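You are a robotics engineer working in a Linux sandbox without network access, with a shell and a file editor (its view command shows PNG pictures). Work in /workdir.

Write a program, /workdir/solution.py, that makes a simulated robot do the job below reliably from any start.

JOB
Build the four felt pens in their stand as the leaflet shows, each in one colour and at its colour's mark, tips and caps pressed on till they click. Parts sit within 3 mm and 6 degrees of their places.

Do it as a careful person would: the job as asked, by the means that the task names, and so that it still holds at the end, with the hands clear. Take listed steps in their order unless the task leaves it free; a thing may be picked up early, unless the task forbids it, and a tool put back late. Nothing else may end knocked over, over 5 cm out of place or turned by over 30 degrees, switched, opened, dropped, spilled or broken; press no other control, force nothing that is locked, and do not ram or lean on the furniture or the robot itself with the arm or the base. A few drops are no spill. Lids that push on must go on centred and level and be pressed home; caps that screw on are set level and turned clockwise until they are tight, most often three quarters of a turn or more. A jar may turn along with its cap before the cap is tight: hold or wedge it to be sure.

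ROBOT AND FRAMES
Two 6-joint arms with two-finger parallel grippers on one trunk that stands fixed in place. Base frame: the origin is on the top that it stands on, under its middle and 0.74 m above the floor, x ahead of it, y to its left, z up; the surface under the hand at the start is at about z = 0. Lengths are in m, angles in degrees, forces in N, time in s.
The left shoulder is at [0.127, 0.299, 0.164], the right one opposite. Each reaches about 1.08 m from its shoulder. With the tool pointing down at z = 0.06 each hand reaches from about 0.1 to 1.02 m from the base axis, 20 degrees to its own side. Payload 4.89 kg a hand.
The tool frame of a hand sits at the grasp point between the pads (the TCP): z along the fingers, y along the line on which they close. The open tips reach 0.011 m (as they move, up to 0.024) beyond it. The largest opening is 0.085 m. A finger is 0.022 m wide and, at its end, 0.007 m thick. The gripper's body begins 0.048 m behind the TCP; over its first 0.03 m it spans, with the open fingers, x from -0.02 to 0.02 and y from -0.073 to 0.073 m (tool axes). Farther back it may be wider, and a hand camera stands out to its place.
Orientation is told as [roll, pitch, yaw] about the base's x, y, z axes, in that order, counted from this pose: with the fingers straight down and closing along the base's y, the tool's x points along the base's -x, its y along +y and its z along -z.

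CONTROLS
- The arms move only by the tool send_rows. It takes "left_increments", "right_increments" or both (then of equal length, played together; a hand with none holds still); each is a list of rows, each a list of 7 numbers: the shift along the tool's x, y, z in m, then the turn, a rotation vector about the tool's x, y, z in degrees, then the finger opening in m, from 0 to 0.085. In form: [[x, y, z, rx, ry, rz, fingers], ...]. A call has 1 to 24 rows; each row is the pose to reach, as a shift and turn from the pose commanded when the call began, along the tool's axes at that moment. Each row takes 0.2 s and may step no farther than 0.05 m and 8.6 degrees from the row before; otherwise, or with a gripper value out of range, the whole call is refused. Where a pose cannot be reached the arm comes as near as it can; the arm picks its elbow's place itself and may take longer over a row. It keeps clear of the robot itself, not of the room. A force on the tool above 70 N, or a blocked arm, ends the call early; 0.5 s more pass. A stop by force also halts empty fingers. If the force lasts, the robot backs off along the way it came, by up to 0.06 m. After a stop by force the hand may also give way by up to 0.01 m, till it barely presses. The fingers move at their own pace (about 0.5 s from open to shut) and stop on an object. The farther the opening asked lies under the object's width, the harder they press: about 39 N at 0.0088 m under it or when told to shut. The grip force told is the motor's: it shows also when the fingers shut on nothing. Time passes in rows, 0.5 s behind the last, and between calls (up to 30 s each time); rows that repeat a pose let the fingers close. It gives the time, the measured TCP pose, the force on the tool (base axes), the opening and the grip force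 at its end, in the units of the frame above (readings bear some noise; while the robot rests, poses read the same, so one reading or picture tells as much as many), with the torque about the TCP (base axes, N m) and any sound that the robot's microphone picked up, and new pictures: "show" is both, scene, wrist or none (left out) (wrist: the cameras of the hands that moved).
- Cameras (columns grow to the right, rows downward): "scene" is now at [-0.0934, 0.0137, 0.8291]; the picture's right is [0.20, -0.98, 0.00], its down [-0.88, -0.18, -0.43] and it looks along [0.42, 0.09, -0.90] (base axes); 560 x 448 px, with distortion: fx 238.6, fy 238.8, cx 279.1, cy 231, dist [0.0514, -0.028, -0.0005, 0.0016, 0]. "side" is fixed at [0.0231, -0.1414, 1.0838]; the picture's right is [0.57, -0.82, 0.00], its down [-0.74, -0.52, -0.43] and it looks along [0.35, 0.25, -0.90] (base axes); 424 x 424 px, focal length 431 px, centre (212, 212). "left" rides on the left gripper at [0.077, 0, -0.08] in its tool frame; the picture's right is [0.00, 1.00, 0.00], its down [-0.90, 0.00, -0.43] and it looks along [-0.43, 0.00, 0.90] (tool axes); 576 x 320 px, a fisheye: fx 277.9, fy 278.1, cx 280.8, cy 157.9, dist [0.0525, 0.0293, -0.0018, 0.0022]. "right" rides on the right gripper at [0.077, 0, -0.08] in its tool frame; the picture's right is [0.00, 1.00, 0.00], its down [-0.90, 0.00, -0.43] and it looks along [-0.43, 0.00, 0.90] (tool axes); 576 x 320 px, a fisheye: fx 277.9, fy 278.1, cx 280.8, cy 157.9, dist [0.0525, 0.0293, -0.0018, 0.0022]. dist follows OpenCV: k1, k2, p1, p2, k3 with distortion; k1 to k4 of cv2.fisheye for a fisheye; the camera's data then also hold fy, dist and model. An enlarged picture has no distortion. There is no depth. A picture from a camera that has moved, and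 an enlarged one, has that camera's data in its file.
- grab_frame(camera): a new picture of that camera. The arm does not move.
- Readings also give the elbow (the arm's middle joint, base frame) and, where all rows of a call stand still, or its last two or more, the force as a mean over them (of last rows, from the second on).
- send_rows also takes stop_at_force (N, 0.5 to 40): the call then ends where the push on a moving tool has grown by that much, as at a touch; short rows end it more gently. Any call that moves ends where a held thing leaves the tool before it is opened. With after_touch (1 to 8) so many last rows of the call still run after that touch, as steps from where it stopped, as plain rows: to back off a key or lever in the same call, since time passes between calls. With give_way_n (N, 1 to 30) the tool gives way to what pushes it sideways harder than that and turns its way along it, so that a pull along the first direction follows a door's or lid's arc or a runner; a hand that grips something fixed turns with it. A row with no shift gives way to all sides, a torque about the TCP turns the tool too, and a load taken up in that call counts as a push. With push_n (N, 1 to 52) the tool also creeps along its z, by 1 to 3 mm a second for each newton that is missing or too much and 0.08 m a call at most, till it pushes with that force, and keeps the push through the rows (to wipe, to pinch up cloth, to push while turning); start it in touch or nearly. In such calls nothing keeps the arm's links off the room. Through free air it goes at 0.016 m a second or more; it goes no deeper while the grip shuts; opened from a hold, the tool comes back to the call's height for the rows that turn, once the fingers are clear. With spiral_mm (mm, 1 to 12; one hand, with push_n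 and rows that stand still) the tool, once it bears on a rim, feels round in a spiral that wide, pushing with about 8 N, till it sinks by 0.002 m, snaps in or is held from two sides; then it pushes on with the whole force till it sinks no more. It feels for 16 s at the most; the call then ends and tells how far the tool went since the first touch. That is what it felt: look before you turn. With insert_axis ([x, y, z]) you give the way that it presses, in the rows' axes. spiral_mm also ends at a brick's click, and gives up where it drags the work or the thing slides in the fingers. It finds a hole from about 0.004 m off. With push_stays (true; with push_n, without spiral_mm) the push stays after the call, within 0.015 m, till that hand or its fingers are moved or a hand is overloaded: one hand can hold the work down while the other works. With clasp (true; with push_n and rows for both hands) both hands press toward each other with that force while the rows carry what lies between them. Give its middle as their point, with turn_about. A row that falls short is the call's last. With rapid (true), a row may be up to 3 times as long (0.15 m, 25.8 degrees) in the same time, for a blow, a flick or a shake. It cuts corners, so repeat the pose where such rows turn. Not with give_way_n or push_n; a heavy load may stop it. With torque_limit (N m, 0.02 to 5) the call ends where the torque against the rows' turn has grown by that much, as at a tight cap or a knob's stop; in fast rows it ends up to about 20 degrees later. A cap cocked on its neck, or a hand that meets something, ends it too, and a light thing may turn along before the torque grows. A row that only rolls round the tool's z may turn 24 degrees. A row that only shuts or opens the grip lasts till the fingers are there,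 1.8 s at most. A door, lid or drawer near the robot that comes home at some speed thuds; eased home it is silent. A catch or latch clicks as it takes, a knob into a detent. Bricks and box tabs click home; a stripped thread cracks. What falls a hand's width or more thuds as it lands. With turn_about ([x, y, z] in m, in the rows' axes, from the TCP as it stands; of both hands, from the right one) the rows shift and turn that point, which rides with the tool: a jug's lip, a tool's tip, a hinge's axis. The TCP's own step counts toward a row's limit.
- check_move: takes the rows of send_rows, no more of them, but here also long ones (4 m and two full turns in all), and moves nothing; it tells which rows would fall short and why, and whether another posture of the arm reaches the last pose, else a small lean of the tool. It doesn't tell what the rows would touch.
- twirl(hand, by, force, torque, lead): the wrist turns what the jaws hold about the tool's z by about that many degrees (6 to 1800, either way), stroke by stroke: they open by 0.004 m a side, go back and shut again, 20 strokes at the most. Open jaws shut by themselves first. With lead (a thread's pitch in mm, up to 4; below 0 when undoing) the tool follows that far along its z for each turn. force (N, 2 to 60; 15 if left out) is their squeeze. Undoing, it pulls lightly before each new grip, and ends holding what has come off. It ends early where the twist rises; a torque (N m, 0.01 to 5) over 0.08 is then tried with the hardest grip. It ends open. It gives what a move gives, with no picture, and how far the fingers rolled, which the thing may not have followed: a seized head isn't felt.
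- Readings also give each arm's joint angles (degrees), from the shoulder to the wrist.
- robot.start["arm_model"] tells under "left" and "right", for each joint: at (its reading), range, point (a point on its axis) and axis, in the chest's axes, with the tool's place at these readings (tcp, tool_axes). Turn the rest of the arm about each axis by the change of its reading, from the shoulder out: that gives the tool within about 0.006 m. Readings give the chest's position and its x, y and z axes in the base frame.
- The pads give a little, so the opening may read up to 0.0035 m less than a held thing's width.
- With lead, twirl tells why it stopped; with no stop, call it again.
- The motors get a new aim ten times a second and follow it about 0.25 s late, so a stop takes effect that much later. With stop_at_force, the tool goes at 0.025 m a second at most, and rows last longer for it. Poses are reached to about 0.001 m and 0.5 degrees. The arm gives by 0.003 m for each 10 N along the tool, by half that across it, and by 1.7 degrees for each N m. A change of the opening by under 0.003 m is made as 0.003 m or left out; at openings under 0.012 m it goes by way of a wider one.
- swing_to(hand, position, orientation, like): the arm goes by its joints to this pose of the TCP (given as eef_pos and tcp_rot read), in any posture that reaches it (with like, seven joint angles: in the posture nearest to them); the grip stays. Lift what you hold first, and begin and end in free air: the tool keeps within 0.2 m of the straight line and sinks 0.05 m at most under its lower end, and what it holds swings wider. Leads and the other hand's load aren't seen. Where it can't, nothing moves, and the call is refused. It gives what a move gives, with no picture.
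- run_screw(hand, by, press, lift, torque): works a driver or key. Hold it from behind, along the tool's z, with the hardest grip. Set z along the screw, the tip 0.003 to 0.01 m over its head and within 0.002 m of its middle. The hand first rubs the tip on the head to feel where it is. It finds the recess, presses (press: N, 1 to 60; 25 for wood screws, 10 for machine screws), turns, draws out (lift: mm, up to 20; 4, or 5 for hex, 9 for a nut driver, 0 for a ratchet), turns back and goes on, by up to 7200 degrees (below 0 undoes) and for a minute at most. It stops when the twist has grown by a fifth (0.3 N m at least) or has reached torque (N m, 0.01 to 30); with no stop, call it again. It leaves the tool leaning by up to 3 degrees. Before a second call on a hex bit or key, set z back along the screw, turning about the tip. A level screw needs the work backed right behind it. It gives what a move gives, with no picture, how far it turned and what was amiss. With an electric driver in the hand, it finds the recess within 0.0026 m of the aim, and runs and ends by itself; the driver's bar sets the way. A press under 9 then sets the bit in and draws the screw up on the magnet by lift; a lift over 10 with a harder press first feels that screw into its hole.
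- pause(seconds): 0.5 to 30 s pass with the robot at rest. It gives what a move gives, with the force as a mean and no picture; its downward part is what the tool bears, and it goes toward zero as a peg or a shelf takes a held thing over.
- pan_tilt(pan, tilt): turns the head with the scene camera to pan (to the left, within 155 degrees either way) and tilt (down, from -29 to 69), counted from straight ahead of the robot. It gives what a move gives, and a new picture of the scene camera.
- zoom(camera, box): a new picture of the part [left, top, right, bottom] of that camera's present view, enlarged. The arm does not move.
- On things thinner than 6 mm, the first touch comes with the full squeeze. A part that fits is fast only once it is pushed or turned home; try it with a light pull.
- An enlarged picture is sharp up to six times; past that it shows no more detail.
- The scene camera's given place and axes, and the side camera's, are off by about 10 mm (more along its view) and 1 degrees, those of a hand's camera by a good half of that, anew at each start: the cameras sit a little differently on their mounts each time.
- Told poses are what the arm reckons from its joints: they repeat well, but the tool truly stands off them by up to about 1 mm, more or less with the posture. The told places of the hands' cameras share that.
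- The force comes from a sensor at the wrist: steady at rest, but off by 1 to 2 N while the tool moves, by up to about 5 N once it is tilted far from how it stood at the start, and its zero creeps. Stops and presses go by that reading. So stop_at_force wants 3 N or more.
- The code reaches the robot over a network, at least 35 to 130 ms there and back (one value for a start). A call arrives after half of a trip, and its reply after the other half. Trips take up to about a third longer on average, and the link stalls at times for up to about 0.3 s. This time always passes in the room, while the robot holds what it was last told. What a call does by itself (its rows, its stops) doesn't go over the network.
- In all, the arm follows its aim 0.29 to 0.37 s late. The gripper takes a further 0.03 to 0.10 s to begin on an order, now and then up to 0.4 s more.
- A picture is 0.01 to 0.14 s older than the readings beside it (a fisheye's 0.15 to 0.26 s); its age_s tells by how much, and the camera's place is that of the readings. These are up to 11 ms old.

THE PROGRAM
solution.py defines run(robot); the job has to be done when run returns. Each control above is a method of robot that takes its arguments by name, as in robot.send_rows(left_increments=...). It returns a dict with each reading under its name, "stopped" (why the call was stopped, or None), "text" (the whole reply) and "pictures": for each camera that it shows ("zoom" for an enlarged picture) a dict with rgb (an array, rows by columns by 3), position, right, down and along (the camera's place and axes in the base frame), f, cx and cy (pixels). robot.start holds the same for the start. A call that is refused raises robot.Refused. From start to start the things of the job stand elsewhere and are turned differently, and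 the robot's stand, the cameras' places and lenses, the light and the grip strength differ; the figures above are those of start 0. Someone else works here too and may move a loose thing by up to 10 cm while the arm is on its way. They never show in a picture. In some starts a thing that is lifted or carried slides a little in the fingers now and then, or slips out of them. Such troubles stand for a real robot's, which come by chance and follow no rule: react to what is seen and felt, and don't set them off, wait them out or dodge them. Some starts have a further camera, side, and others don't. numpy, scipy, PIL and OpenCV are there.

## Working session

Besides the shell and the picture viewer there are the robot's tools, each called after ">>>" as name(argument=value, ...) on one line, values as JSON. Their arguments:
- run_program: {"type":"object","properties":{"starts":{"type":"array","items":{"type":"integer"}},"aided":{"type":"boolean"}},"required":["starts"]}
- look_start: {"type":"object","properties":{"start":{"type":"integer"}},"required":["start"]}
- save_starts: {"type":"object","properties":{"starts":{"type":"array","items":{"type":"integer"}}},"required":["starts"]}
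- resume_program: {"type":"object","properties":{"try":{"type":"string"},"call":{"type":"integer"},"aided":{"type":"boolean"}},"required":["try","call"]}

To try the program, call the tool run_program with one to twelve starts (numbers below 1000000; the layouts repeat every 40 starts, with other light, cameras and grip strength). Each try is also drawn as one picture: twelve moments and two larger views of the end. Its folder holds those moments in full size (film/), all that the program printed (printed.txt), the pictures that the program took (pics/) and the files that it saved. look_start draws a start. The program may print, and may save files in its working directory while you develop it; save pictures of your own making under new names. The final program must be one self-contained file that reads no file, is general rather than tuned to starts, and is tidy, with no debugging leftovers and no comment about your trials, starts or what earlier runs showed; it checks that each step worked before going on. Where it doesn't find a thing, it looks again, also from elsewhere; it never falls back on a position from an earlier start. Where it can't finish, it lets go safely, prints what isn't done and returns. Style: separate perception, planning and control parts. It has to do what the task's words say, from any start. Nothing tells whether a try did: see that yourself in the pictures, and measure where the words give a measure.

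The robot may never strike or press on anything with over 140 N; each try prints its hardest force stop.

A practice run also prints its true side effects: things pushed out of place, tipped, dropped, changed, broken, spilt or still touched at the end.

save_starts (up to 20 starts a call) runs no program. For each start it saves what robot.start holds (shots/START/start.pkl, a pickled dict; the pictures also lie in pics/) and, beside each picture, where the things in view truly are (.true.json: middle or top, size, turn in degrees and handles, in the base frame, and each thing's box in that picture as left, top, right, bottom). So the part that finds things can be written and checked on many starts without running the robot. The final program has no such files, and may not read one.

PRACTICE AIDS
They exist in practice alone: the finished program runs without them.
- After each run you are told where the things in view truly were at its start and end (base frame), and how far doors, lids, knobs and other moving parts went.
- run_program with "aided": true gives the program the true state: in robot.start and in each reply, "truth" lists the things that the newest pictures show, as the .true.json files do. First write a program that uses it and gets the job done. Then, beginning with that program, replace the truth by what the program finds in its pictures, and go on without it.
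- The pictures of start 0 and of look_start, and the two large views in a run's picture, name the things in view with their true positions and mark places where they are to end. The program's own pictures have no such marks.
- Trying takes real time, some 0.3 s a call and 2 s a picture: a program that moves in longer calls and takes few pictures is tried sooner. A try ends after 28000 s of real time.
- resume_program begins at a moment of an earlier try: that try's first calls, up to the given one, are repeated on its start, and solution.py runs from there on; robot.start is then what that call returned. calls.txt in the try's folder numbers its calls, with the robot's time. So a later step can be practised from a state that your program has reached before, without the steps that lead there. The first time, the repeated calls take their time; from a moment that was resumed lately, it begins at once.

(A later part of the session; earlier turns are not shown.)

```bash
cd /workdir && wc -l src/* && cat src/10_geometry.py src/20_kit.py src/25_robot.py
```

```text
   164 src/10_geometry.py
   316 src/20_kit.py
   124 src/25_robot.py
   518 src/30_perception.py
   403 src/40_planning.py
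   152 src/50_control.py
   487 src/60_job.py
  2164 total
"""Builds four felt pens in their stand: all barrels, then ink cores, tips and caps.

The file has five parts: geometry, the model of the kit and the robot, perception, planning
and control; the job at the end ties them together. Lengths are in m, angles in radians.
"""
import itertools
from dataclasses import dataclass, replace
from functools import cached_property, lru_cache

import cv2
import numpy as np
from scipy.optimize import least_squares, linear_sum_assignment
from scipy.spatial.transform import Rotation

# ======================================================================================
# Geometry
# ======================================================================================

MM = 0.001
DEG = np.pi / 180
UP = np.array([0.0, 0.0, 1.0])


def norm(vectors):
    return np.linalg.norm(vectors, axis=-1)


def unit(vectors):
    vectors = np.asarray(vectors, float)
    return vectors / (norm(vectors)[..., None] + 1e-12)


def heading(angle):
    """The level direction at this angle from x."""
    return np.stack([np.cos(angle), np.sin(angle), np.zeros_like(angle)], axis=-1)


def bearing(vector):
    return np.arctan2(vector[1], vector[0])


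def wrap(angle):
    return (angle + np.pi) % (2 * np.pi) - np.pi


def angle_between(a, b):
    return np.arctan2(norm(np.cross(a, b)), np.dot(a, b))


def ramp(values, zero, one):
    return np.clip((values - zero) / (one - zero), 0, 1)


def turn(rotation_vector):
    return cv2.Rodrigues(np.asarray(rotation_vector, float))[0]


def turn_vector(rotation):
    return Rotation.from_matrix(rotation).as_rotvec()


def swing(a, b):
    """The least rotation that takes direction a to direction b."""
    axis = np.cross(a, b)
    if norm(axis) < 1e-9:
        axis = np.cross(a, np.eye(3)[np.argmin(np.abs(a))])
    return turn(unit(axis) * angle_between(a, b))


def pose(rotation, position):
    frame = np.eye(4)
    frame[:3, :3], frame[:3, 3] = rotation, position
    return frame


def inverse(frame):
    return pose(frame[:3, :3].T, -frame[:3, 3] @ frame[:3, :3])


def apply(frame, points):
    return np.asarray(points) @ frame[:3, :3].T + frame[:3, 3]


def local(frame, points):
    return (np.asarray(points) - frame[:3, 3]) @ frame[:3, :3]


def shifted(frame, shift):
    return pose(frame[:3, :3], frame[:3, 3] + shift)


def turned(frame, rotation, pivot):
    return pose(rotation @ frame[:3, :3], pivot + rotation @ (frame[:3, 3] - pivot))


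def around(point, radius):
    """Six points that mark a ball."""
    return point + radius * np.vstack([np.eye(3), -np.eye(3)])


def moved(thing, frame):
    """A thing whose frame is given within another frame, as seen from outside that one."""
    return replace(thing, frame=frame @ thing.frame)


class Box:
    """A solid between two corners given in a frame."""

    def __init__(self, frame, corner, opposite):
        self.frame = frame
        self.low, self.high = np.minimum(corner, opposite), np.maximum(corner, opposite)
        self.centre = apply(frame, (self.low + self.high) / 2)
        self.extent = norm(self.high - self.low) / 2

    def distance(self, points):
        inner = local(self.frame, points)
        excess = np.maximum(self.low - inner, inner - self.high)
        return norm(np.maximum(excess, 0)) + np.minimum(excess.max(-1), 0)

    def hides(self, eye, points):
        start = local(self.frame, eye)
        way = local(self.frame, points) - start + 1e-12
        crossings = np.array([(self.low - start) / way, (self.high - start) / way])
        enter, leave = crossings.min(0).max(-1), crossings.max(0).min(-1)
        return (enter < leave) & (leave > 0) & (enter < 0.998)

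    def skin(self, spacing):
        """Points that cover the surface."""
        ticks = [np.linspace(a, b, int(np.ceil((b - a) / spacing)) + 1)
                 for a, b in zip(self.low, self.high)]
        grid = np.stack(np.meshgrid(*ticks), -1).reshape(-1, 3)
        return apply(self.frame, grid[((grid == self.low) | (grid == self.high)).any(1)])


class Rod:
    """A solid cylinder between two points."""

    def __init__(self, start, end, radius):
        start, end = np.asarray(start, float), np.asarray(end, float)
        self.centre, self.axis = (start + end) / 2, unit(end - start)
        self.half, self.radius = norm(end - start) / 2, radius
        self.extent = np.hypot(self.half, radius)

    def distance(self, points):
        offsets = points - self.centre
        along = offsets @ self.axis
        beside = norm(offsets - along[..., None] * self.axis) - self.radius
        beyond = np.abs(along) - self.half
        outside = np.hypot(np.maximum(beside, 0), np.maximum(beyond, 0))
        return outside + np.minimum(np.maximum(beside, beyond), 0)

    def hides(self, eye, points):
        nearest = norm(self.centre - eye) + np.linspace(-self.extent, self.extent, 15)
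        depths = np.minimum(nearest, norm(points - eye)[:, None] - MM)
        probes = eye + unit(points - eye)[:, None] * depths[..., None]
        return self.distance(probes).min(1) < -0.3 * MM

    def spine(self, spacing):
        """Points along the axis: balls of the rod's radius about them stand for the rod."""
        reach = max(self.half - self.radius / 2, 0)
        steps = np.linspace(-reach, reach, int(2 * reach / spacing) + 2)
        return self.centre + steps[:, None] * self.axis


# ======================================================================================
# Model of the kit
# ======================================================================================

COLOURS = ("red", "green", "blue", "black")
OUTLINE_STEP = 1.2 * MM


class Shape:
    """A round part, measured in mm from its foot, the end that points down in the pen.

    profile: (height, radius) of its corners; waist: the stretch that fingers can hold;
    grip: where the pads should begin, and may begin at the lowest, when it is fitted;
    seat: its foot's height in the pen; sunk: how deep it stands in its holder; bands: white
    stretches; mouth: (height, radius) of its bore; clip: how far its clip stands out, and
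    between which heights.
    """

    def __init__(self, name, profile, waist, grip, seat, sunk=0, bands=(), mouth=(0, 0),
                 clip=(0, 0, 0)):
        self.name = name
        self.heights, self.radii = np.array([(0, 0), *profile, (profile[-1][0], 0)]).T * MM
        self.length, self.radius = self.heights[-1], self.radii.max()
        self.waist, self.grip = np.array(waist) * MM, np.array(grip) * MM
        self.seat, self.sunk = seat * MM, sunk * MM
        self.clip, *self.clip_span = np.array(clip) * MM
        self.bands = np.reshape(bands, (-1, 2)) * MM
        self.mouth = np.array(mouth) * MM

    def radius_at(self, heights):
        return np.interp(heights, self.heights[1:-1], self.radii[1:-1], left=0, right=0)

    @cached_property
    def surface(self):
        """Points and normals spread over the coloured surface."""
        around = heading(np.linspace(0, 2 * np.pi, 16, endpoint=False))
        points, normals = [], []
        for k, (rise, swell) in enumerate(zip(np.diff(self.heights), np.diff(self.radii))):
            count = int(np.hypot(rise, swell) / (2.5 * MM)) + 1
            for share in (np.arange(count) + 0.5) / count:
                height, radius = self.heights[k] + share * rise, self.radii[k] + share * swell
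                bore = height == self.mouth[0] and radius < 1.05 * self.mouth[1]
                if not (bore or any(low - MM < height < high + MM for low, high in self.bands)):
                    points.append(radius * around + height * UP)
                    normals.append(unit(rise * around - swell * UP))
        return np.vstack(points), np.vstack(normals)

    def outline(self, eye):
        """Points and tangents of the edges seen from an eye, all in the part's own frame.

        The flanks along a clip are left out, as it may stand out on either side.
        """
        far, toward = np.hypot(eye[0], eye[1]) + 1e-9, bearing(eye)
        rises, swells = np.diff(self.heights), np.diff(self.radii)
        points, tangents = [], []

        def faces(k, angles):
            return (rises[k] * (far * np.cos(angles) - self.radii[k])
                    > swells[k] * (eye[2] - self.heights[k]))

        def add_ring(height, radius, seen):
            angles = np.linspace(-np.pi, np.pi, int(6.3 * radius / OUTLINE_STEP) + 6, False)
            angles = angles[seen(angles)] + toward
            points.append(radius * heading(angles) + height * UP)
            tangents.append(heading(angles + np.pi / 2))

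        for k, (rise, swell) in enumerate(zip(rises, swells)):
            height, radius = self.heights[k], self.radii[k]
            if k > 0:
                add_ring(height, radius, lambda a: faces(k - 1, a) != faces(k, a))
            cosine = (radius + swell * (eye[2] - height) / max(rise, 1e-9)) / far
            if abs(cosine) < 1:
                count = int(np.hypot(rise, swell) / OUTLINE_STEP) + 1
                shares = (np.arange(count) + 0.5) / count
                shares = shares[np.searchsorted(self.clip_span, height + shares * rise) != 1]
                for out in heading(toward + np.arccos(cosine) * np.array([-1, 1])):
                    flank = swell * out + rise * UP
                    points.append(radius * out + height * UP + shares[:, None] * flank)
                    tangents.append(np.tile(unit(flank), (len(shares), 1)))
        for height in self.bands.ravel():
            radius = self.radius_at(height)
            add_ring(height, radius, lambda a: far * np.cos(a) - radius > 0.2 * norm(eye))
        if self.mouth[1] and (eye[2] > self.mouth[0]) == (self.mouth[0] > 0):
            if abs(eye[2] - self.mouth[0]) > 0.25 * far:
                add_ring(*self.mouth, np.isfinite)
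        points, tangents = np.vstack(points), np.vstack(tangents)
        probes = points + np.geomspace(0.5, 80, 14)[:, None, None] * MM * unit(eye - points)
        covered = (norm(probes[..., :2]) < self.radius_at(probes[..., 2]) - 0.05 * MM).any(0)
        return points[~covered], tangents[~covered]


BARREL_BODY = [(0, 6.5), (2, 8.3), (76, 8.3), (76, 6.8), (87, 6.8), (88, 6.0)]
TIP_HEAD = [(9, 6.7), (22, 6.7), (31, 2.6), (33.5, 2.4), (33.5, 1.6), (36, 1.5), (39, 0.5)]

BARREL = Shape("barrel", BARREL_BODY, waist=(2, 76), grip=(58, 46), seat=0, sunk=18,
               bands=[(65.5, 68.5)], mouth=(88, 5))
CORE = Shape("ink core", [(0, 3), (2, 4.25), (67, 4.25), (69, 3)], waist=(2, 67), grip=(56, 50),
             seat=8.5, sunk=18, bands=[(28, 41)])
TIP = Shape("tip", [(0, 2.8), (1.7, 4.25), (9, 4.25)] + TIP_HEAD, waist=(9, 22), grip=(12, 11),
            seat=79, sunk=9, bands=[(31, 33.5)])
CAP = Shape("cap", [(0, 9.25), (46, 9.25), (49, 8.2), (50, 6.2)], waist=(0, 46), grip=(26, 11),
            seat=76, mouth=(0, 7.4), clip=(2.7, 11, 45))
TIPPED = Shape("barrel with tip", BARREL_BODY + [(79 + h, r) for h, r in TIP_HEAD], waist=(2, 76),
               grip=(58, 46), seat=0, bands=[(65.5, 68.5), (110, 112.5)])
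STEPS = (BARREL, CORE, TIP, CAP)


@dataclass(frozen=True, eq=False)
class Part:
    """A round part; its frame has the origin at the foot and z along the axis."""

    shape: Shape
    colour: str
    frame: np.ndarray

    def __str__(self):
        return f"{self.colour} {self.shape.name}"

    @property
    def key(self):
        return self.shape, self.colour

    @property
    def axis(self):
        return self.frame[:3, 2]

    @property
    def middle(self):
        return self.at(self.shape.length / 2)

    @property
    def top(self):
        return self.at(self.shape.length)

    @property
    def upright(self):
        return abs(self.axis[2]) > 0.95

    def overlaps(self, other):
        spine = np.array([self.at(share * self.shape.length) for share in (0.15, 0.4, 0.6, 0.8)])
        return any(solid.distance(spine).min() < 0 for solid in other.solids)

    def is_under(self, point):
        return norm((point - self.middle)[:2]) < 0.01

    def at(self, height):
        return self.frame[:3, 3] + height * self.axis

    def outline(self, eye):
        return self.shape.outline(eye)

    @cached_property
    def solids(self):
        """The part as a few cylinders."""
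        shape = self.shape
        cuts = [0, shape.length]
        if shape is TIP:
            cuts = [0, *shape.waist, shape.waist[1] + 5 * MM, shape.bands[0, 0], shape.length]
        return [Rod(self.at(a), self.at(b), shape.radius_at(a + 0.2 * (b - a)) + shape.clip / 2)
                for a, b in zip(cuts, cuts[1:])]


@dataclass(frozen=True, eq=False)
class Block:
    """A wooden block; its frame has the origin under its middle and x along its length."""

    frame: np.ndarray
    size = np.zeros(3)
    holds = ()

    @property
    def middle(self):
        return apply(self.frame, self.size[2] * UP)

    @cached_property
    def solids(self):
        return [Box(self.frame, self.size * [-0.5, -0.5, 0], self.size * [0.5, 0.5, 1])]

    @property
    def slots(self):
        """Each kind of part that it holds, standing in each of its places."""
        spots = apply(self.frame, np.vstack([self.row(56 * MM, y * MM) for y in (-32, 32)]))
        return [Part(shape, "", pose(np.eye(3), spot - shape.sunk * UP))
                for shape in self.holds for spot in spots]

    @classmethod
    def row(cls, pitch, y):
        """Four evenly spaced spots on the top, in the block's own frame."""
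        return np.array([[(k - 1.5) * pitch, y, cls.size[2]] for k in range(4)])

    @staticmethod
    def rectangle(middle, size, counts, share):
        """Points and tangents on this share of each side of a rectangle."""
        points, tangents = [], []
        for along, sign in itertools.product((0, 1), (-1, 1)):
            offsets = np.zeros((counts[along], 3))
            offsets[:, along] = np.linspace(-share, share, counts[along]) * size[along] / 2
            offsets[:, 1 - along] = sign * size[1 - along] / 2
            points.append(middle + offsets)
            tangents.append(np.tile(np.eye(3)[along], (counts[along], 1)))
        return np.vstack(points), np.vstack(tangents)

    def outline(self, eye):
        return self.rectangle(self.size[2] * UP, self.size, (40, 24), 0.95)

    @classmethod
    def pattern(cls, x, y):
        """Seen from above: 1 where there is bare wood, -1 where there must be none."""
        outside = np.maximum(np.abs(x) - cls.size[0] / 2, np.abs(y) - cls.size[1] / 2)
        return np.where(outside < 0, 1.0, -1.0 * (outside < 12 * MM))


class Rack(Block):
    """Holds the barrels and ink cores."""

    size = np.array([230, 130, 22]) * MM
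    holds = (BARREL, CORE)


class Board(Block):
    """Has a row of holes for the tips and a row of pegs for the caps."""

    size = np.array([230, 130, 16]) * MM
    holds = (TIP, CAP)

    @property
    def holes(self):
        return apply(self.frame, self.row(56 * MM, -32 * MM))

    @property
    def pegs(self):
        return apply(self.frame, self.row(56 * MM, 32 * MM))

    @cached_property
    def solids(self):
        slab = Box(self.frame, self.size * [-0.5, -0.5, 0], self.size * [0.5, 0.5, 1])
        return [slab] + [Rod(peg, peg + 10.5 * MM * UP, 6.6 * MM) for peg in self.pegs]


class Stand(Block):
    """Has a row of holes, each with a coloured mark on its -y side."""

    size = np.array([212, 76, 30]) * MM
    pitch, hole_y, hole_radius, hole_depth = 52 * MM, 8 * MM, 9 * MM, 26 * MM
    mark_y, mark_size = -24 * MM, np.array([34, 14.2]) * MM

    @property
    def holes(self):
        return apply(self.frame, self.row(self.pitch, self.hole_y))

    @property
    def marks(self):
        return apply(self.frame, self.row(self.pitch, self.mark_y))

    @property
    def slots(self):
        return [self.seated(BARREL, "", hole) for hole in range(4)]

    @property
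    def prints(self):
        """The space in which its coloured marks could be mistaken for parts."""
        half = np.array([self.size[0] / 2, 8 * MM, 12 * MM])
        middles = np.array([[0, self.mark_y, self.size[2]], [0, -self.size[1] / 2 + 4 * MM, 0.015]])
        return [Box(self.frame, middle - half, middle + half) for middle in middles]

    def seated(self, shape, colour, hole):
        """A part as it sits in the finished pen in a hole."""
        foot = self.holes[hole] + (shape.seat - self.hole_depth) * UP
        return Part(shape, colour, pose(np.eye(3), foot))

    def outline(self, eye):
        angles = np.linspace(0, 2 * np.pi, 20, endpoint=False)
        edges = [(hole + self.hole_radius * heading(angles), heading(angles + np.pi / 2))
                 for hole in self.row(self.pitch, self.hole_y)]
        edges += [self.rectangle(mark, self.mark_size, (10, 6), 0.55)
                  for mark in self.row(self.pitch, self.mark_y)]
        edges.append(self.rectangle(self.size[2] * UP, self.size, (24, 10), 0.95))
        return tuple(np.vstack(half) for half in zip(*edges))

    @classmethod
    def pattern(cls, x, y):
        beside = np.abs(np.abs(np.abs(x) - cls.pitch) - cls.pitch / 2)
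        mark = (beside < cls.mark_size[0] / 2) & (np.abs(y - cls.mark_y) < cls.mark_size[1] / 2)
        hole = np.hypot(beside, y - cls.hole_y) < cls.hole_radius
        return np.where(mark | hole, -3.0, super().pattern(x, y))


def ground_height(points, blocks, margin=0.0):
    """The height of the table or block under each point; blocks count as wider by `margin`."""
    height = np.zeros(np.shape(points)[:-1])
    for block in blocks:
        over = (np.abs(local(block.frame, points)) < block.size / 2 + margin)[..., :2].all(-1)
        height = np.maximum(height, over * block.size[2])
    return height


@dataclass(frozen=True, eq=False)
class Leaflet:
    """The propped-up sheet; its frame has the origin mid its lower edge and x to its back."""

    frame: np.ndarray
    width, slant, lean = 0.42, 0.33, 36 * DEG

    @cached_property
    def solids(self):
        sheet = self.frame @ pose(turn([0, self.lean, 0]), np.zeros(3))
        return [Box(sheet, [-0.005, -self.width / 2 - 0.02, 0],
                    [0.2, self.width / 2 + 0.02, self.slant])]

    @classmethod
    def pattern(cls, x, y):
        """Seen from above: 1 on the white lower margin, -1 on the table around it."""
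        outside = np.maximum(-x, np.abs(y) - cls.width / 2)
        return np.where(outside < 0, 1.0, -1.0 * (outside < 14 * MM)) * (x < 14 * MM)


# ======================================================================================
# Model of the robot
# ======================================================================================

FINGERS_DOWN = np.diag([-1.0, 1.0, -1.0])
WIDE_OPEN = 85 * MM
PAD_HALF_WIDTH = 11 * MM
CAMERA_PLACE = np.array([77, 0, -80]) * MM
CAMERA_GAZE = 12 * DEG  # from the tool's z to the middle of what the fingers leave in view
# The room, with a margin for where the robot stands in it.
FIXTURES = [Box(np.eye(4), [-0.15, -0.06, 0], [-0.01, 0.06, 1]),  # the head's mast
            Box(np.eye(4), [0.67, -2, 0], [1, 2, 1]),  # the wall behind the table
            Box(np.eye(4), [-1, 0.76, 0], [1, 2, 1]),  # the wall to its left
            Box(np.eye(4), [0.3, -2, 0.645], [1, 2, 1])]  # the shelf over it


def fingertip(opening):
    """How far the fingers reach beyond the TCP."""
    return (24.2 - 13 * ramp(opening, 12 * MM, WIDE_OPEN) ** 2.2) * MM


def finger_boxes(frame, opening):
    """The pads and their backs, then the links behind them."""
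    inner, tip = opening / 2 / MM, fingertip(opening) / MM
    sections = [(11, inner, inner + 7, tip, -14), (11, inner + 7, inner + 13.5, tip - 6.5, -14),
                (14, inner + 2, inner + 22, -4, -14), (18, inner, inner + 32, -14, -32),
                (20, 0, min(inner + 45, 75), -32, -48)]
    return [Box(frame, np.array([-x, sign * near, front]) * MM, np.array([x, sign * far, back]) * MM)
            for x, near, far, front, back in sections for sign in (-1, 1)]


@lru_cache(maxsize=None)
def hand_skin(opening):
    """Points on the hand in the tool's frame, each with the room it needs around it."""
    fingers = finger_boxes(np.eye(4), opening)
    body = [Box(np.eye(4), np.array(low) * MM, np.array(high) * MM) for low, high in (
        ([-20, -73, -100], [20, 73, -48]), ([-56, -25, -120], [-30, 25, -82]),
        ([65, -22, -117], [100, 22, -82]), ([30, -22, -120], [65, 22, -100]))]
    groups = [(box.skin(spacing * MM), room * MM)
              for boxes, spacing, room in ((fingers[:4], 3.7, 0), (fingers[4:], 9, 3), (body, 13, 6))
              for box in boxes]
    groups.append((Rod(-0.1 * UP, -0.2 * UP, 0.038).spine(0.02), 0.045))
    return (np.vstack([points for points, _ in groups]),
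            np.concatenate([np.full(len(points), room) for points, room in groups]))


class Posture:
    """How an arm stands, by six numbers that change as smoothly as its joints do.

    They are: the azimuth of the arm's plane, the wrist's reach in it, the TCP's height, the
    tool's pitch in that plane, its splay out of it and its roll.
    """

    UPPER_ARM, FOREARM, WRIST_LINK, HAND, OFFSET = 0.425, 0.392, 0.1, 0.242, 0.134

    def __init__(self, base, values):
        self.base, self.values = base, values
        azimuth, self.reach, height, self.pitch, self.splay, self.roll = values
        self.out, across = heading(azimuth), heading(azimuth + np.pi / 2)
        self.inward = -np.sign(base[1]) * across
        self.link = np.cos(self.pitch) * self.out + np.sin(self.pitch) * UP
        z = np.cos(self.splay) * np.cross(across, self.link) + np.sin(self.splay) * across
        x = -turn(self.roll * z) @ self.link
        self.wrist = base + self.reach * self.out + self.OFFSET * self.inward
        self.wrist[2] = height - self.HAND * z[2]
        self.frame = pose(np.c_[x, np.cross(z, x), z], self.wrist + self.HAND * z)
        self.cuff = self.wrist - self.WRIST_LINK * self.link - self.OFFSET * self.inward
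        self.span = norm(self.cuff - base)

    @classmethod
    def holding(cls, base, frame):
        x, z = frame[:3, 0], frame[:3, 2]
        wrist = frame[:3, 3] - cls.HAND * z - base
        reach = np.sqrt(max(norm(wrist[:2]) ** 2 - cls.OFFSET ** 2, 0))
        azimuth = bearing(wrist) + np.sign(base[1]) * np.arctan2(cls.OFFSET, reach)
        across = heading(azimuth + np.pi / 2)
        link = unit(np.cross(z, across))
        return cls(base, np.array([azimuth, reach, frame[2, 3],
                                   np.arctan2(z @ heading(azimuth), -z[2]), np.arcsin(z @ across),
                                   np.arctan2(np.cross(x, link) @ z, -x @ link)]))

    @cached_property
    def upper_rods(self):
        """The column, shoulder, upper arm and forearm."""
        line = unit(self.cuff - self.base)
        along = (self.UPPER_ARM ** 2 - self.FOREARM ** 2 + self.span ** 2) / (2 * self.span)
        above = np.cross(line, np.cross(UP, self.out))
        elbow = self.base + along * line + np.sqrt(max(self.UPPER_ARM ** 2 - along ** 2, 0)) * above
        beside = self.OFFSET * self.inward
        return [Rod(self.base * [1, 1, 0], self.base + 0.06 * UP, 0.075),
                Rod(self.base, self.base + 0.2 * self.inward, 0.06),
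                Rod(self.base + beside, elbow + beside, 0.05), Rod(elbow, self.cuff, 0.04)]

    @cached_property
    def wrist_rods(self):
        return [Rod(self.cuff - 0.055 * self.inward, self.cuff + self.OFFSET * self.inward, 0.04),
                Rod(self.wrist - 0.155 * self.link, self.wrist, 0.04),
                Rod(*apply(self.frame, [-0.3 * UP, -0.1 * UP]), 0.04)]

    @cached_property
    def wrist_points(self):
        return np.vstack([rod.spine(0.025) for rod in self.wrist_rods])

    @cached_property
    def ease(self):
        """How far the arm is from its limits and from touching itself, roughly in m."""
        points, rooms = (values[::-5] for values in hand_skin(WIDE_OPEN))
        hand = apply(self.frame, points)
        return min(self.span - 0.155, 0.805 - self.span, self.reach - 0.118,
                   0.2 * (171 * DEG - abs(self.roll)), 0.2 * (65 * DEG - abs(self.splay)),
                   *((rod.distance(hand) - rooms).min() - gap
                     for rod, gap in zip(self.upper_rods, (0, 0, 0.047, 0.005))),
                   *(rod.distance(self.wrist_points).min() - 0.055 for rod in self.upper_rods[:3]))

    @property
    def solids(self):
        """The space that the other arm has to keep out of."""
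        column, *links = self.upper_rods
        hand = Rod(*apply(self.frame, [-0.13 * UP, 0.03 * UP]), 0.1)
        return [column] + [Rod(rod.centre - (rod.half + 0.02) * rod.axis,
                               rod.centre + (rod.half + 0.02) * rod.axis, rod.radius + 0.012)
                           for rod in (*links, *self.wrist_rods, hand)]
```

```bash
cd /workdir && cat src/40_planning.py
```

```text
# ======================================================================================
# Planning
# ======================================================================================

ROW_SHIFT, ROW_TURN = 0.045, 8 * DEG  # the most that one row of a move may do
HOVER = 22 * MM  # the gap at which a hand stops to look before it goes down
CRUISE_HEIGHT = 0.142  # a hand and its load travel above this, clear of a finished pen
FINGER_GAP = 1.2 * MM  # the least room between a finger and what it passes
YAWS = np.arange(0, 360, 15) * DEG


class World:
    """What is known of the things on the table."""

    def __init__(self):
        self.stand = self.rack = self.board = self.leaflet = None
        self.holes = {}  # colour: number of its hole in the stand
        self.loose = {}  # (shape, colour): the part, where it was last seen
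        self.built = {colour: [] for colour in COLOURS}  # colour: the shapes fitted so far

    @property
    def blocks(self):
        return [block for block in (self.stand, self.rack, self.board) if block]

    def seated(self, shape, colour):
        return self.stand.seated(shape, colour, self.holes[colour])

    def place(self, key):
        """Notes that a part, told by its shape and colour, is now in its pen."""
        self.loose.pop(key, None)
        self.built[key[1]].append(key[0])

    def pens(self, but=None):
        """The pens in the stand as solids, as far as they are built."""
        return [solid for colour, shapes in self.built.items() if colour != but
                for shape in shapes if shape is not CORE
                for solid in self.seated(shape, colour).solids]

    def solids(self, but=None):
        """All that is in the way, except one pen (by colour) or one part (by shape and colour)."""
        things = [*self.blocks, self.leaflet] + [p for key, p in self.loose.items() if key != but]
        return FIXTURES + self.pens(but) + [s for thing in things if thing for s in thing.solids]


class Space:
    """The free space of one arm among some solids."""

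    def __init__(self, base, solids):
        self.base, self.solids = base, solids
        self.centres = np.array([solid.centre for solid in solids])
        self.extents = np.array([solid.extent for solid in solids])

    def room(self, points, radii, enough=0.02):
        """The least gap between balls about these points and the solids, up to `enough`."""
        middle = points.mean(0)
        spread = (norm(points - middle) + radii).max()
        near = np.flatnonzero(norm(self.centres - middle) - self.extents - spread < enough)
        return min([enough] + [(self.solids[k].distance(points) - radii).min() for k in near
                               if self.solids[k].distance(middle) - spread < enough])

    def part_room(self, part, enough=0.02):
        return min(self.room(rod.spine(5 * MM), rod.radius, enough) for rod in part.solids)

    def clearance(self, frame, opening):
        """The least room around the arm and hand; below zero if the pose cannot be taken."""
        posture = Posture.holding(self.base, frame)
        points, rooms = hand_skin(round(opening, 3))
        points = apply(frame, points)
        if posture.ease < 0 or (points[:, 2] - rooms).min() < -MM:
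            return -1.0
        arm = np.vstack([posture.wrist_points, posture.upper_rods[3].spine(0.04)])
        shoulder = posture.upper_rods[1].spine(0.03)
        return min(self.room(points[rooms == 0], 0), self.room(points[rooms > 0], rooms[rooms > 0]),
                   self.room(arm, 0.055), arm[:, 2].min() - 0.06, self.room(shoulder, 0.065))

    def way_down(self, frame, opening, height):
        """The least room on the way straight down to a frame from this far above it."""
        least = np.inf
        for lift in (0, *np.arange(height, 0, -0.025)):
            least = min(least, self.clearance(shifted(frame, lift * UP), opening))
            if least < 0:
                break
        return least

    def strain(self, frame, room):
        """A cost for a pose that is tight for the hand or for the arm."""
        ease = Posture.holding(self.base, frame).ease
        return 2 * ramp(room, 4 * MM, 0) + 0.3 * ramp(room, 0.02, 0) + ramp(ease, 0.04, 0)

    def routes(self, start, goal, openings, load=None, gap=6 * MM):
        """Free ways up and across to above a goal, as rows; `openings` are those at both ends."""
        def is_free(frame):
            return (self.clearance(frame, max(openings)) > gap
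                    and (not load or self.part_room(moved(load, frame)) > gap + 4 * MM))

        if self.clearance(goal, openings[1]) < min(gap, 0):
            return
        lowest = cruise = max(start[2, 3], goal[2, 3])
        if norm((goal - start)[:2, 3]) > 0.02:
            cruise = max(lowest, *(CRUISE_HEIGHT + overhang(each, load) for each in (start, goal)))
        for height in [*cruise + np.array([0, 0.02, 0.05, 0.09, 0.14]),
                       *np.arange(lowest, cruise - 0.01, 0.025)[::-1]]:
            first, last = (shifted(frame, (height - frame[2, 3]) * UP) for frame in (start, goal))
            if not (is_free(first) and is_free(last)
                    and self.way_down(goal, openings[1], height - goal[2, 3]) > min(gap, 0)):
                continue
            for tuck, arch in ((0, 0), (0.07, 0), (0.15, 0), (-0.05, 0.05), (0, 0.12)):
                if all(map(is_free, sweep(self.base, first, last, tuck, arch, 0.025))):
                    yield straight(start, first) + sweep(self.base, first, last, tuck, arch)
                    break


def lowest_fingertip(frame):
    return apply(frame, fingertip(0) * UP)[2] - PAD_HALF_WIDTH * abs(frame[2, 0])


def overhang(frame, load):
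    """How far the fingers, or what they hold, reach below the TCP."""
    ends = apply(frame, [load.at(0), load.top])[:, 2] if load else []
    return frame[2, 3] - min([lowest_fingertip(frame), *ends])


def eased(frame_at, row_shift):
    """Rows along a path, given as a function from 0 to 1, that start and end gently."""
    count = 1
    while True:
        shares = np.linspace(0, 1, count + 1)
        frames = [frame_at(share) for share in shares - 0.07 * np.sin(2 * np.pi * shares)]
        excess = max(max(norm(b[:3, 3] - a[:3, 3]) / row_shift,
                         norm(turn_vector(b[:3, :3] @ a[:3, :3].T)) / ROW_TURN)
                     for a, b in zip(frames, frames[1:]))
        if excess <= 1 and count > 1:
            return frames[1:]
        count = max(int(count * excess), count) + 1


def straight(start, goal, row_shift=ROW_SHIFT):
    """Rows along the straight line from one tool frame to another."""
    shift, spin = goal[:3, 3] - start[:3, 3], turn_vector(goal[:3, :3] @ start[:3, :3].T)
    return eased(lambda share: pose(turn(share * spin) @ start[:3, :3],
                                    start[:3, 3] + share * shift), row_shift)


def sweep(base, start, goal, tuck, arch, row_shift=ROW_SHIFT):
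    """Rows along which the joints turn steadily; midway the arm is drawn in and raised."""
    first, last = (Posture.holding(base, frame).values for frame in (start, goal))
    bulge = np.array([0, -tuck, arch, 0, 0, 0])
    return eased(lambda share: Posture(base, first + share * (last - first)
                                       + bulge * np.sin(np.pi * share)).frame, row_shift)


def rest_posture(base, load=None):
    """Where an arm waits: beside the work, or, the right one when empty, turned away from it."""
    azimuth, reach = (np.sign(base[1]) * 28, 0.36) if load or base[1] > 0 else (-160, 0.48)
    return Posture(base, np.array([azimuth * DEG, reach, 0.3, 0, 0, 0]))


def viewpoints(base, present, target, offset):
    """Tool frames that aim the hand's camera at a target from about this offset, best first."""
    aim = swing(-UP, -unit(offset))
    axes = [aim @ turn(yaw * UP) @ turn([0, CAMERA_GAZE, 0]) @ FINGERS_DOWN for yaw in YAWS[::2]]
    roll = Posture.holding(base, present).roll
    for eye in (target + stretch * offset for stretch in (1, 1.2, 1.5)):
        postures = [Posture.holding(base, pose(each, eye - each @ CAMERA_PLACE)) for each in axes]
        postures.sort(key=lambda each: abs(each.roll - roll) + 2 * ramp(each.ease, 0.04, 0))
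        for posture in postures:
            if posture.ease > 0 and not any(rod.hides(eye, around(target, 0.025)).any()
                                            for rod in posture.upper_rods):
                yield posture.frame


def sight_lines(part, solids):
    """Offsets from which none of the solids hides a lying part, best first."""
    back = np.array([part.at(0), part.middle, part.top]) + part.shape.radius * UP
    for lean, side in itertools.product((20, 32, 8), (55, -125, 125, -55, 90, -90, 0, 180)):
        aside = np.tan(lean * DEG) * heading(bearing(part.axis) + side * DEG)
        offset = 0.22 * unit(UP + aside)
        if not any(solid.hides(part.middle + offset, back).any() for solid in solids):
            yield offset


def camera_pose(eye, yaw, lean):
    """The tool frame with its camera at `eye`, leaning and turned from looking straight down."""
    axes = turn(yaw * UP) @ turn([0, CAMERA_GAZE - lean, 0]) @ FINGERS_DOWN
    return pose(axes, eye - axes @ CAMERA_PLACE)


def survey_poses(base, wide):
    """Spots that cover an arm's half of the table, each with a tool frame high above it."""
    spots = [(0.32, y) for y in (0.48, 0.32, 0.16, 0)]
    if wide:
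        spots += [(0.12, y) for y in (0, 0.17, 0.34, 0.58)] + [(0.32, 0.64)]
        spots += [(0.54, y) for y in (0.6, 0.42, 0.24)]
    for x, y in np.array(spots) * [1, np.sign(base[1])]:
        eye = np.array([np.clip(x, 0.3, 0.45), y, 0.39])
        yield np.array([x, y, 0]), camera_pose(eye, 0, np.arctan2(x - eye[0], eye[2]))


def calibration_poses(stand):
    """Tool frames that show the stand from many sides and in several parts of the picture."""
    sights = ((0, 0, 0.33, 0.11), (0, 0, 0.33, -0.11), (0, -22, 0.3, 0), (0, 30, 0.27, 0),
              (70, 5, 0.3, 0.08), (-70, 5, 0.3, -0.08))
    for spin, scale in ((0, 1), (-35, 0.85), (35, 0.85)):
        for yaw, lean, distance, aside in sights[::-1] if spin else sights:
            yaw, lean = (yaw + spin) * DEG, lean * DEG
            offset = turn(yaw * UP) @ turn([0, -lean, 0]) @ [0, aside, distance]
            yield camera_pose(stand.middle + scale * offset, yaw, lean)


@dataclass(frozen=True, eq=False)
class Grasp:
    """A way to take a part: the tool's frame, and the part as it then sits in that frame."""

    frame: np.ndarray
    held: Part
    width: float
    opening: float
    cost: float

    @property
    def lift(self):
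        """How far over the grasp the fingers are clear of the part and it of its holder."""
        part = moved(self.held, self.frame)
        highest = max(part.top[2], part.at(0)[2]) + part.shape.radius * norm(part.axis[:2])
        return HOVER + highest - lowest_fingertip(self.frame)


def side_hold(slant, depth):
    """A part's frame in the tool, with its foot where it meets the pads, and the pads' length on it.

    The part's axis slants from the tool's -z; the pads' corner reaches `depth` beyond it.
    """
    sign = 1 if slant >= 0 else -1
    axis = np.array([-np.sin(slant), 0, -np.cos(slant)])
    belly = sign * np.array([-np.cos(slant), 0, np.sin(slant)])
    corner = np.array([np.copysign(PAD_HALF_WIDTH, belly[0]), 0, fingertip(0)])
    line = corner - depth * belly + np.arange(-30, 30, 0.25)[:, None] * MM * axis
    chord = line[(np.abs(line[:, 0]) <= PAD_HALF_WIDTH) & (line[:, 2] <= fingertip(0))]
    across = np.array([0.0, 1.0, 0.0])
    return pose(np.c_[np.cross(across, axis), across, axis], chord[0]), norm(chord[-1] - chord[0])


def side_grasps(part, to_fit):
    """Grasps across a part's waist: those that can fit it, or those that can lay it down."""
    shape, axis = part.shape, part.axis
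    if part.upright:
        axis, depth, closings = np.sign(axis[2]) * UP, PAD_HALF_WIDTH, heading(YAWS)
    else:
        depth = min(shape.radius - 1.3 * MM, 7 * MM)
        closings = [sign * unit(np.cross(UP, axis)) for sign in (-1, 1)]
    slants = ({0: 0, 20: 0.3, -20: 0.5, 45: 0.6, 55: 1, -45: 1.2, 35: 1.3, 65: 1.6, -60: 1.8}
              if to_fit else {s * a: abs(a - 90) / 40 for s in (-1, 1) for a in (50, 70, 90, 110, 130)})
    for slant, cost in slants.items():
        hold, chord = side_hold(slant * DEG, depth)
        best = shape.grip[0] if to_fit else shape.waist.mean() - chord / 2
        for entry in best + np.array([0] if part.upright else range(-24, 25, 3)) * MM:
            contact = min(entry + chord, shape.waist[1]) - max(entry, shape.waist[0])
            if contact < 5 * MM or (to_fit and entry < shape.grip[1]):
                continue
            held = replace(part, frame=shifted(hold, -entry * hold[:3, 2]))
            for closing in closings:
                frame = pose(np.c_[np.cross(closing, axis), closing, axis],
                             part.at(entry) - entry * axis) @ inverse(held.frame)
                if -frame[2, 2] > np.cos(57 * DEG):
                    yield Grasp(frame, held, 2 * shape.radius, 2 * (shape.radius + shape.clip),
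                                cost + 2 * abs(entry - best) / np.ptp(shape.waist))


def end_grasps(part):
    """Grasps of a lying cap by its two ends."""
    if part.shape is CAP and abs(part.axis[2]) < 0.2:
        for sign, x in itertools.product((-1, 1), (0, -5 * MM, 5 * MM)):
            closing = sign * unit(part.axis * [1, 1, 0])
            axes = np.c_[np.cross(closing, -UP), closing, -UP]
            frame = pose(axes, part.middle - axes @ [x, 0, fingertip(CAP.length) - 6 * MM])
            yield Grasp(frame, moved(part, inverse(frame)), CAP.length, CAP.length + 2 * MM,
                        1.5 + 100 * abs(x))


def free_grasps(space, grasps):
    """Those of the grasps that have room, each with its fingers opened to suit, best first."""
    waiting = []
    for grasp in sorted(grasps, key=lambda each: each.cost):
        while waiting and waiting[0].cost < grasp.cost:
            yield waiting.pop(0)
        room = space.way_down(grasp.frame, grasp.opening, grasp.lift)
        if room > 2 * FINGER_GAP:
            waiting.append(replace(grasp, opening=grasp.opening + min(room, 12 * MM),
                                   cost=grasp.cost + space.strain(grasp.frame, room / 2)))
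            waiting.sort(key=lambda each: each.cost)
    yield from waiting


def entry_depth(shape):
    """How far a part goes down from where it first meets its place till it is seated."""
    rim = {BARREL: Stand.hole_depth, CAP: TIPPED.length}.get(shape, BARREL.length)
    return rim - shape.seat


def release_opening(shape):
    return 2 * (shape.radius + shape.clip) + 10 * MM


def finger_stop(frame, shape, seat):
    """How far over its seat a part has to be let go, so that the fingers clear the barrel."""
    rim = seat.at(entry_depth(shape))[2]
    return max(rim + 2 * MM - lowest_fingertip(frame), 0) if shape is CORE else 0


def fittings(space, held, seat):
    """Tool frames in which a held part would sit in its seat, best first."""
    found = []
    for yaw in YAWS:
        frame = pose(turn(yaw * UP), seat.at(0)) @ inverse(held.frame)
        stop = finger_stop(frame, held.shape, seat)
        room = space.way_down(shifted(frame, stop * UP), release_opening(held.shape),
                              entry_depth(held.shape) + HOVER - stop)
        if room > 3 * MM:
            posture = Posture.holding(space.base, frame)
            found.append((space.strain(frame, room) + 0.1 * abs(posture.roll), frame))
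    return [frame for _, frame in sorted(found, key=lambda entry: entry[0])]


def direct_grasps(part, seat, space, seat_space):
    """Grasps with which a part can be taken where it is and put into its seat."""
    fits = {}
    for grasp in free_grasps(space, side_grasps(part, to_fit=True)):
        key = grasp.held.frame.round(4).tobytes()
        if key not in fits:
            fits[key] = bool(fittings(seat_space, grasp.held, seat))
        if fits[key]:
            yield grasp


def layings(space, held, present):
    """Tool frames that put a held part on a free spot of the table, handy for a direct grasp.

    A part that is held along the fingers is stood on its foot; any other is laid on its side.
    """
    down, height = -held.axis, held.shape.length / 2
    if down[2] < np.cos(30 * DEG):
        down, height = unit(UP - held.axis[2] * held.axis), held.shape.radius
    level = swing(down, -UP)
    spots = [np.array([x, y, height])
             for x in np.arange(0.14, 0.47, 0.02) for y in np.arange(-0.5, 0.51, 0.02)]
    costs = [norm(spot - present[:3, 3]) + 0.3 * ramp(norm((spot - space.base)[:2]), 0.36, 0.25)
             - 12 * space.room(spot[None], held.shape.length / 2, 0.04) for spot in spots]
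    roll = Posture.holding(space.base, present).roll
    for spot in (spots[k] for k in np.argsort(costs)[:200]):
        found = []
        for axes in (turn(yaw * UP) @ level for yaw in YAWS[::2]):
            frame = pose(axes, spot - axes @ held.middle)
            if (space.part_room(moved(held, frame)) > 0.015
                    and space.way_down(frame, laying_opening(held), 0.04) > 4 * MM):
                options = [g for g in side_grasps(moved(held, frame), to_fit=True) if g.cost < 0.7]
                follow = next(free_grasps(space, options), None)
                if (follow and follow.cost < 1.3
                        and space.way_down(follow.frame, follow.opening, 0.2) > 0):
                    twist = abs(Posture.holding(space.base, frame).roll - roll)
                    found.append((follow.cost + space.strain(frame, 1) + 0.1 * twist, frame))
        yield from (frame for _, frame in sorted(found, key=lambda entry: entry[0])[:2])


def laying_opening(held):
    return release_opening(held.shape) if abs(held.axis[1]) < 0.5 else held.shape.length + 0.012


def rolls(space, part):
    """Strokes of the shut fingers over a lying part that roll it into the open, best first.

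    Each is the tool frame at the first touch and the shift from there.
    """
    found = []
    along, waist = unit(part.axis * [1, 1, 0]), part.at(part.shape.waist.mean())
    before = space.room(waist[None], 0, 0.035)
    for sign, flip, behind, slide in itertools.product(
            (-1, 1), (-1, 1), np.array([17, 13, 10, 7, 5]) * MM, np.array([0, -4, 4]) * MM):
        way, travel = sign * np.cross(UP, along), behind - 2 * MM
        axes = np.c_[flip * way, np.cross(-UP, flip * way), -UP]
        touch = waist + slide * along + (PAD_HALF_WIDTH - behind) * way + part.shape.radius * UP
        frame = pose(axes, touch + fingertip(0) * UP)
        rolled = replace(part, frame=shifted(part.frame, travel * way))
        gain = space.room(waist[None] + travel * way, 0, 0.035) - before
        if (gain > MM and space.part_room(rolled) > min(space.part_room(part), 0) - MM
                and all(space.way_down(shifted(frame, k * travel * way), 0, HOVER) > FINGER_GAP
                        for k in (0, 2))):
            found.append((0.1 * abs(slide) - gain, frame, 2 * travel * way))
    return [stroke for _, *stroke in sorted(found, key=lambda entry: entry[0])]


def upright_grips(space, tip_point, yaws, opening, twist=0.0):
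    """Upright tool frames with the fingertips at a point and room to twist, best first."""
    found = []
    for yaw in yaws:
        frame = pose(turn(yaw * UP) @ FINGERS_DOWN, tip_point + fingertip(0) * UP)
        roll = Posture.holding(space.base, frame).roll
        room = min(space.way_down(turned(frame, turn(angle * UP), tip_point), opening, 0.04)
                   for angle in np.linspace(0, twist, int(abs(twist) / 0.5) + 2))
        if room > 3 * MM and abs(roll - twist) < 170 * DEG:
            found.append((space.strain(frame, room) + 0.1 * abs(roll - twist / 2), frame))
    return [frame for _, frame in sorted(found, key=lambda entry: entry[0])]
```

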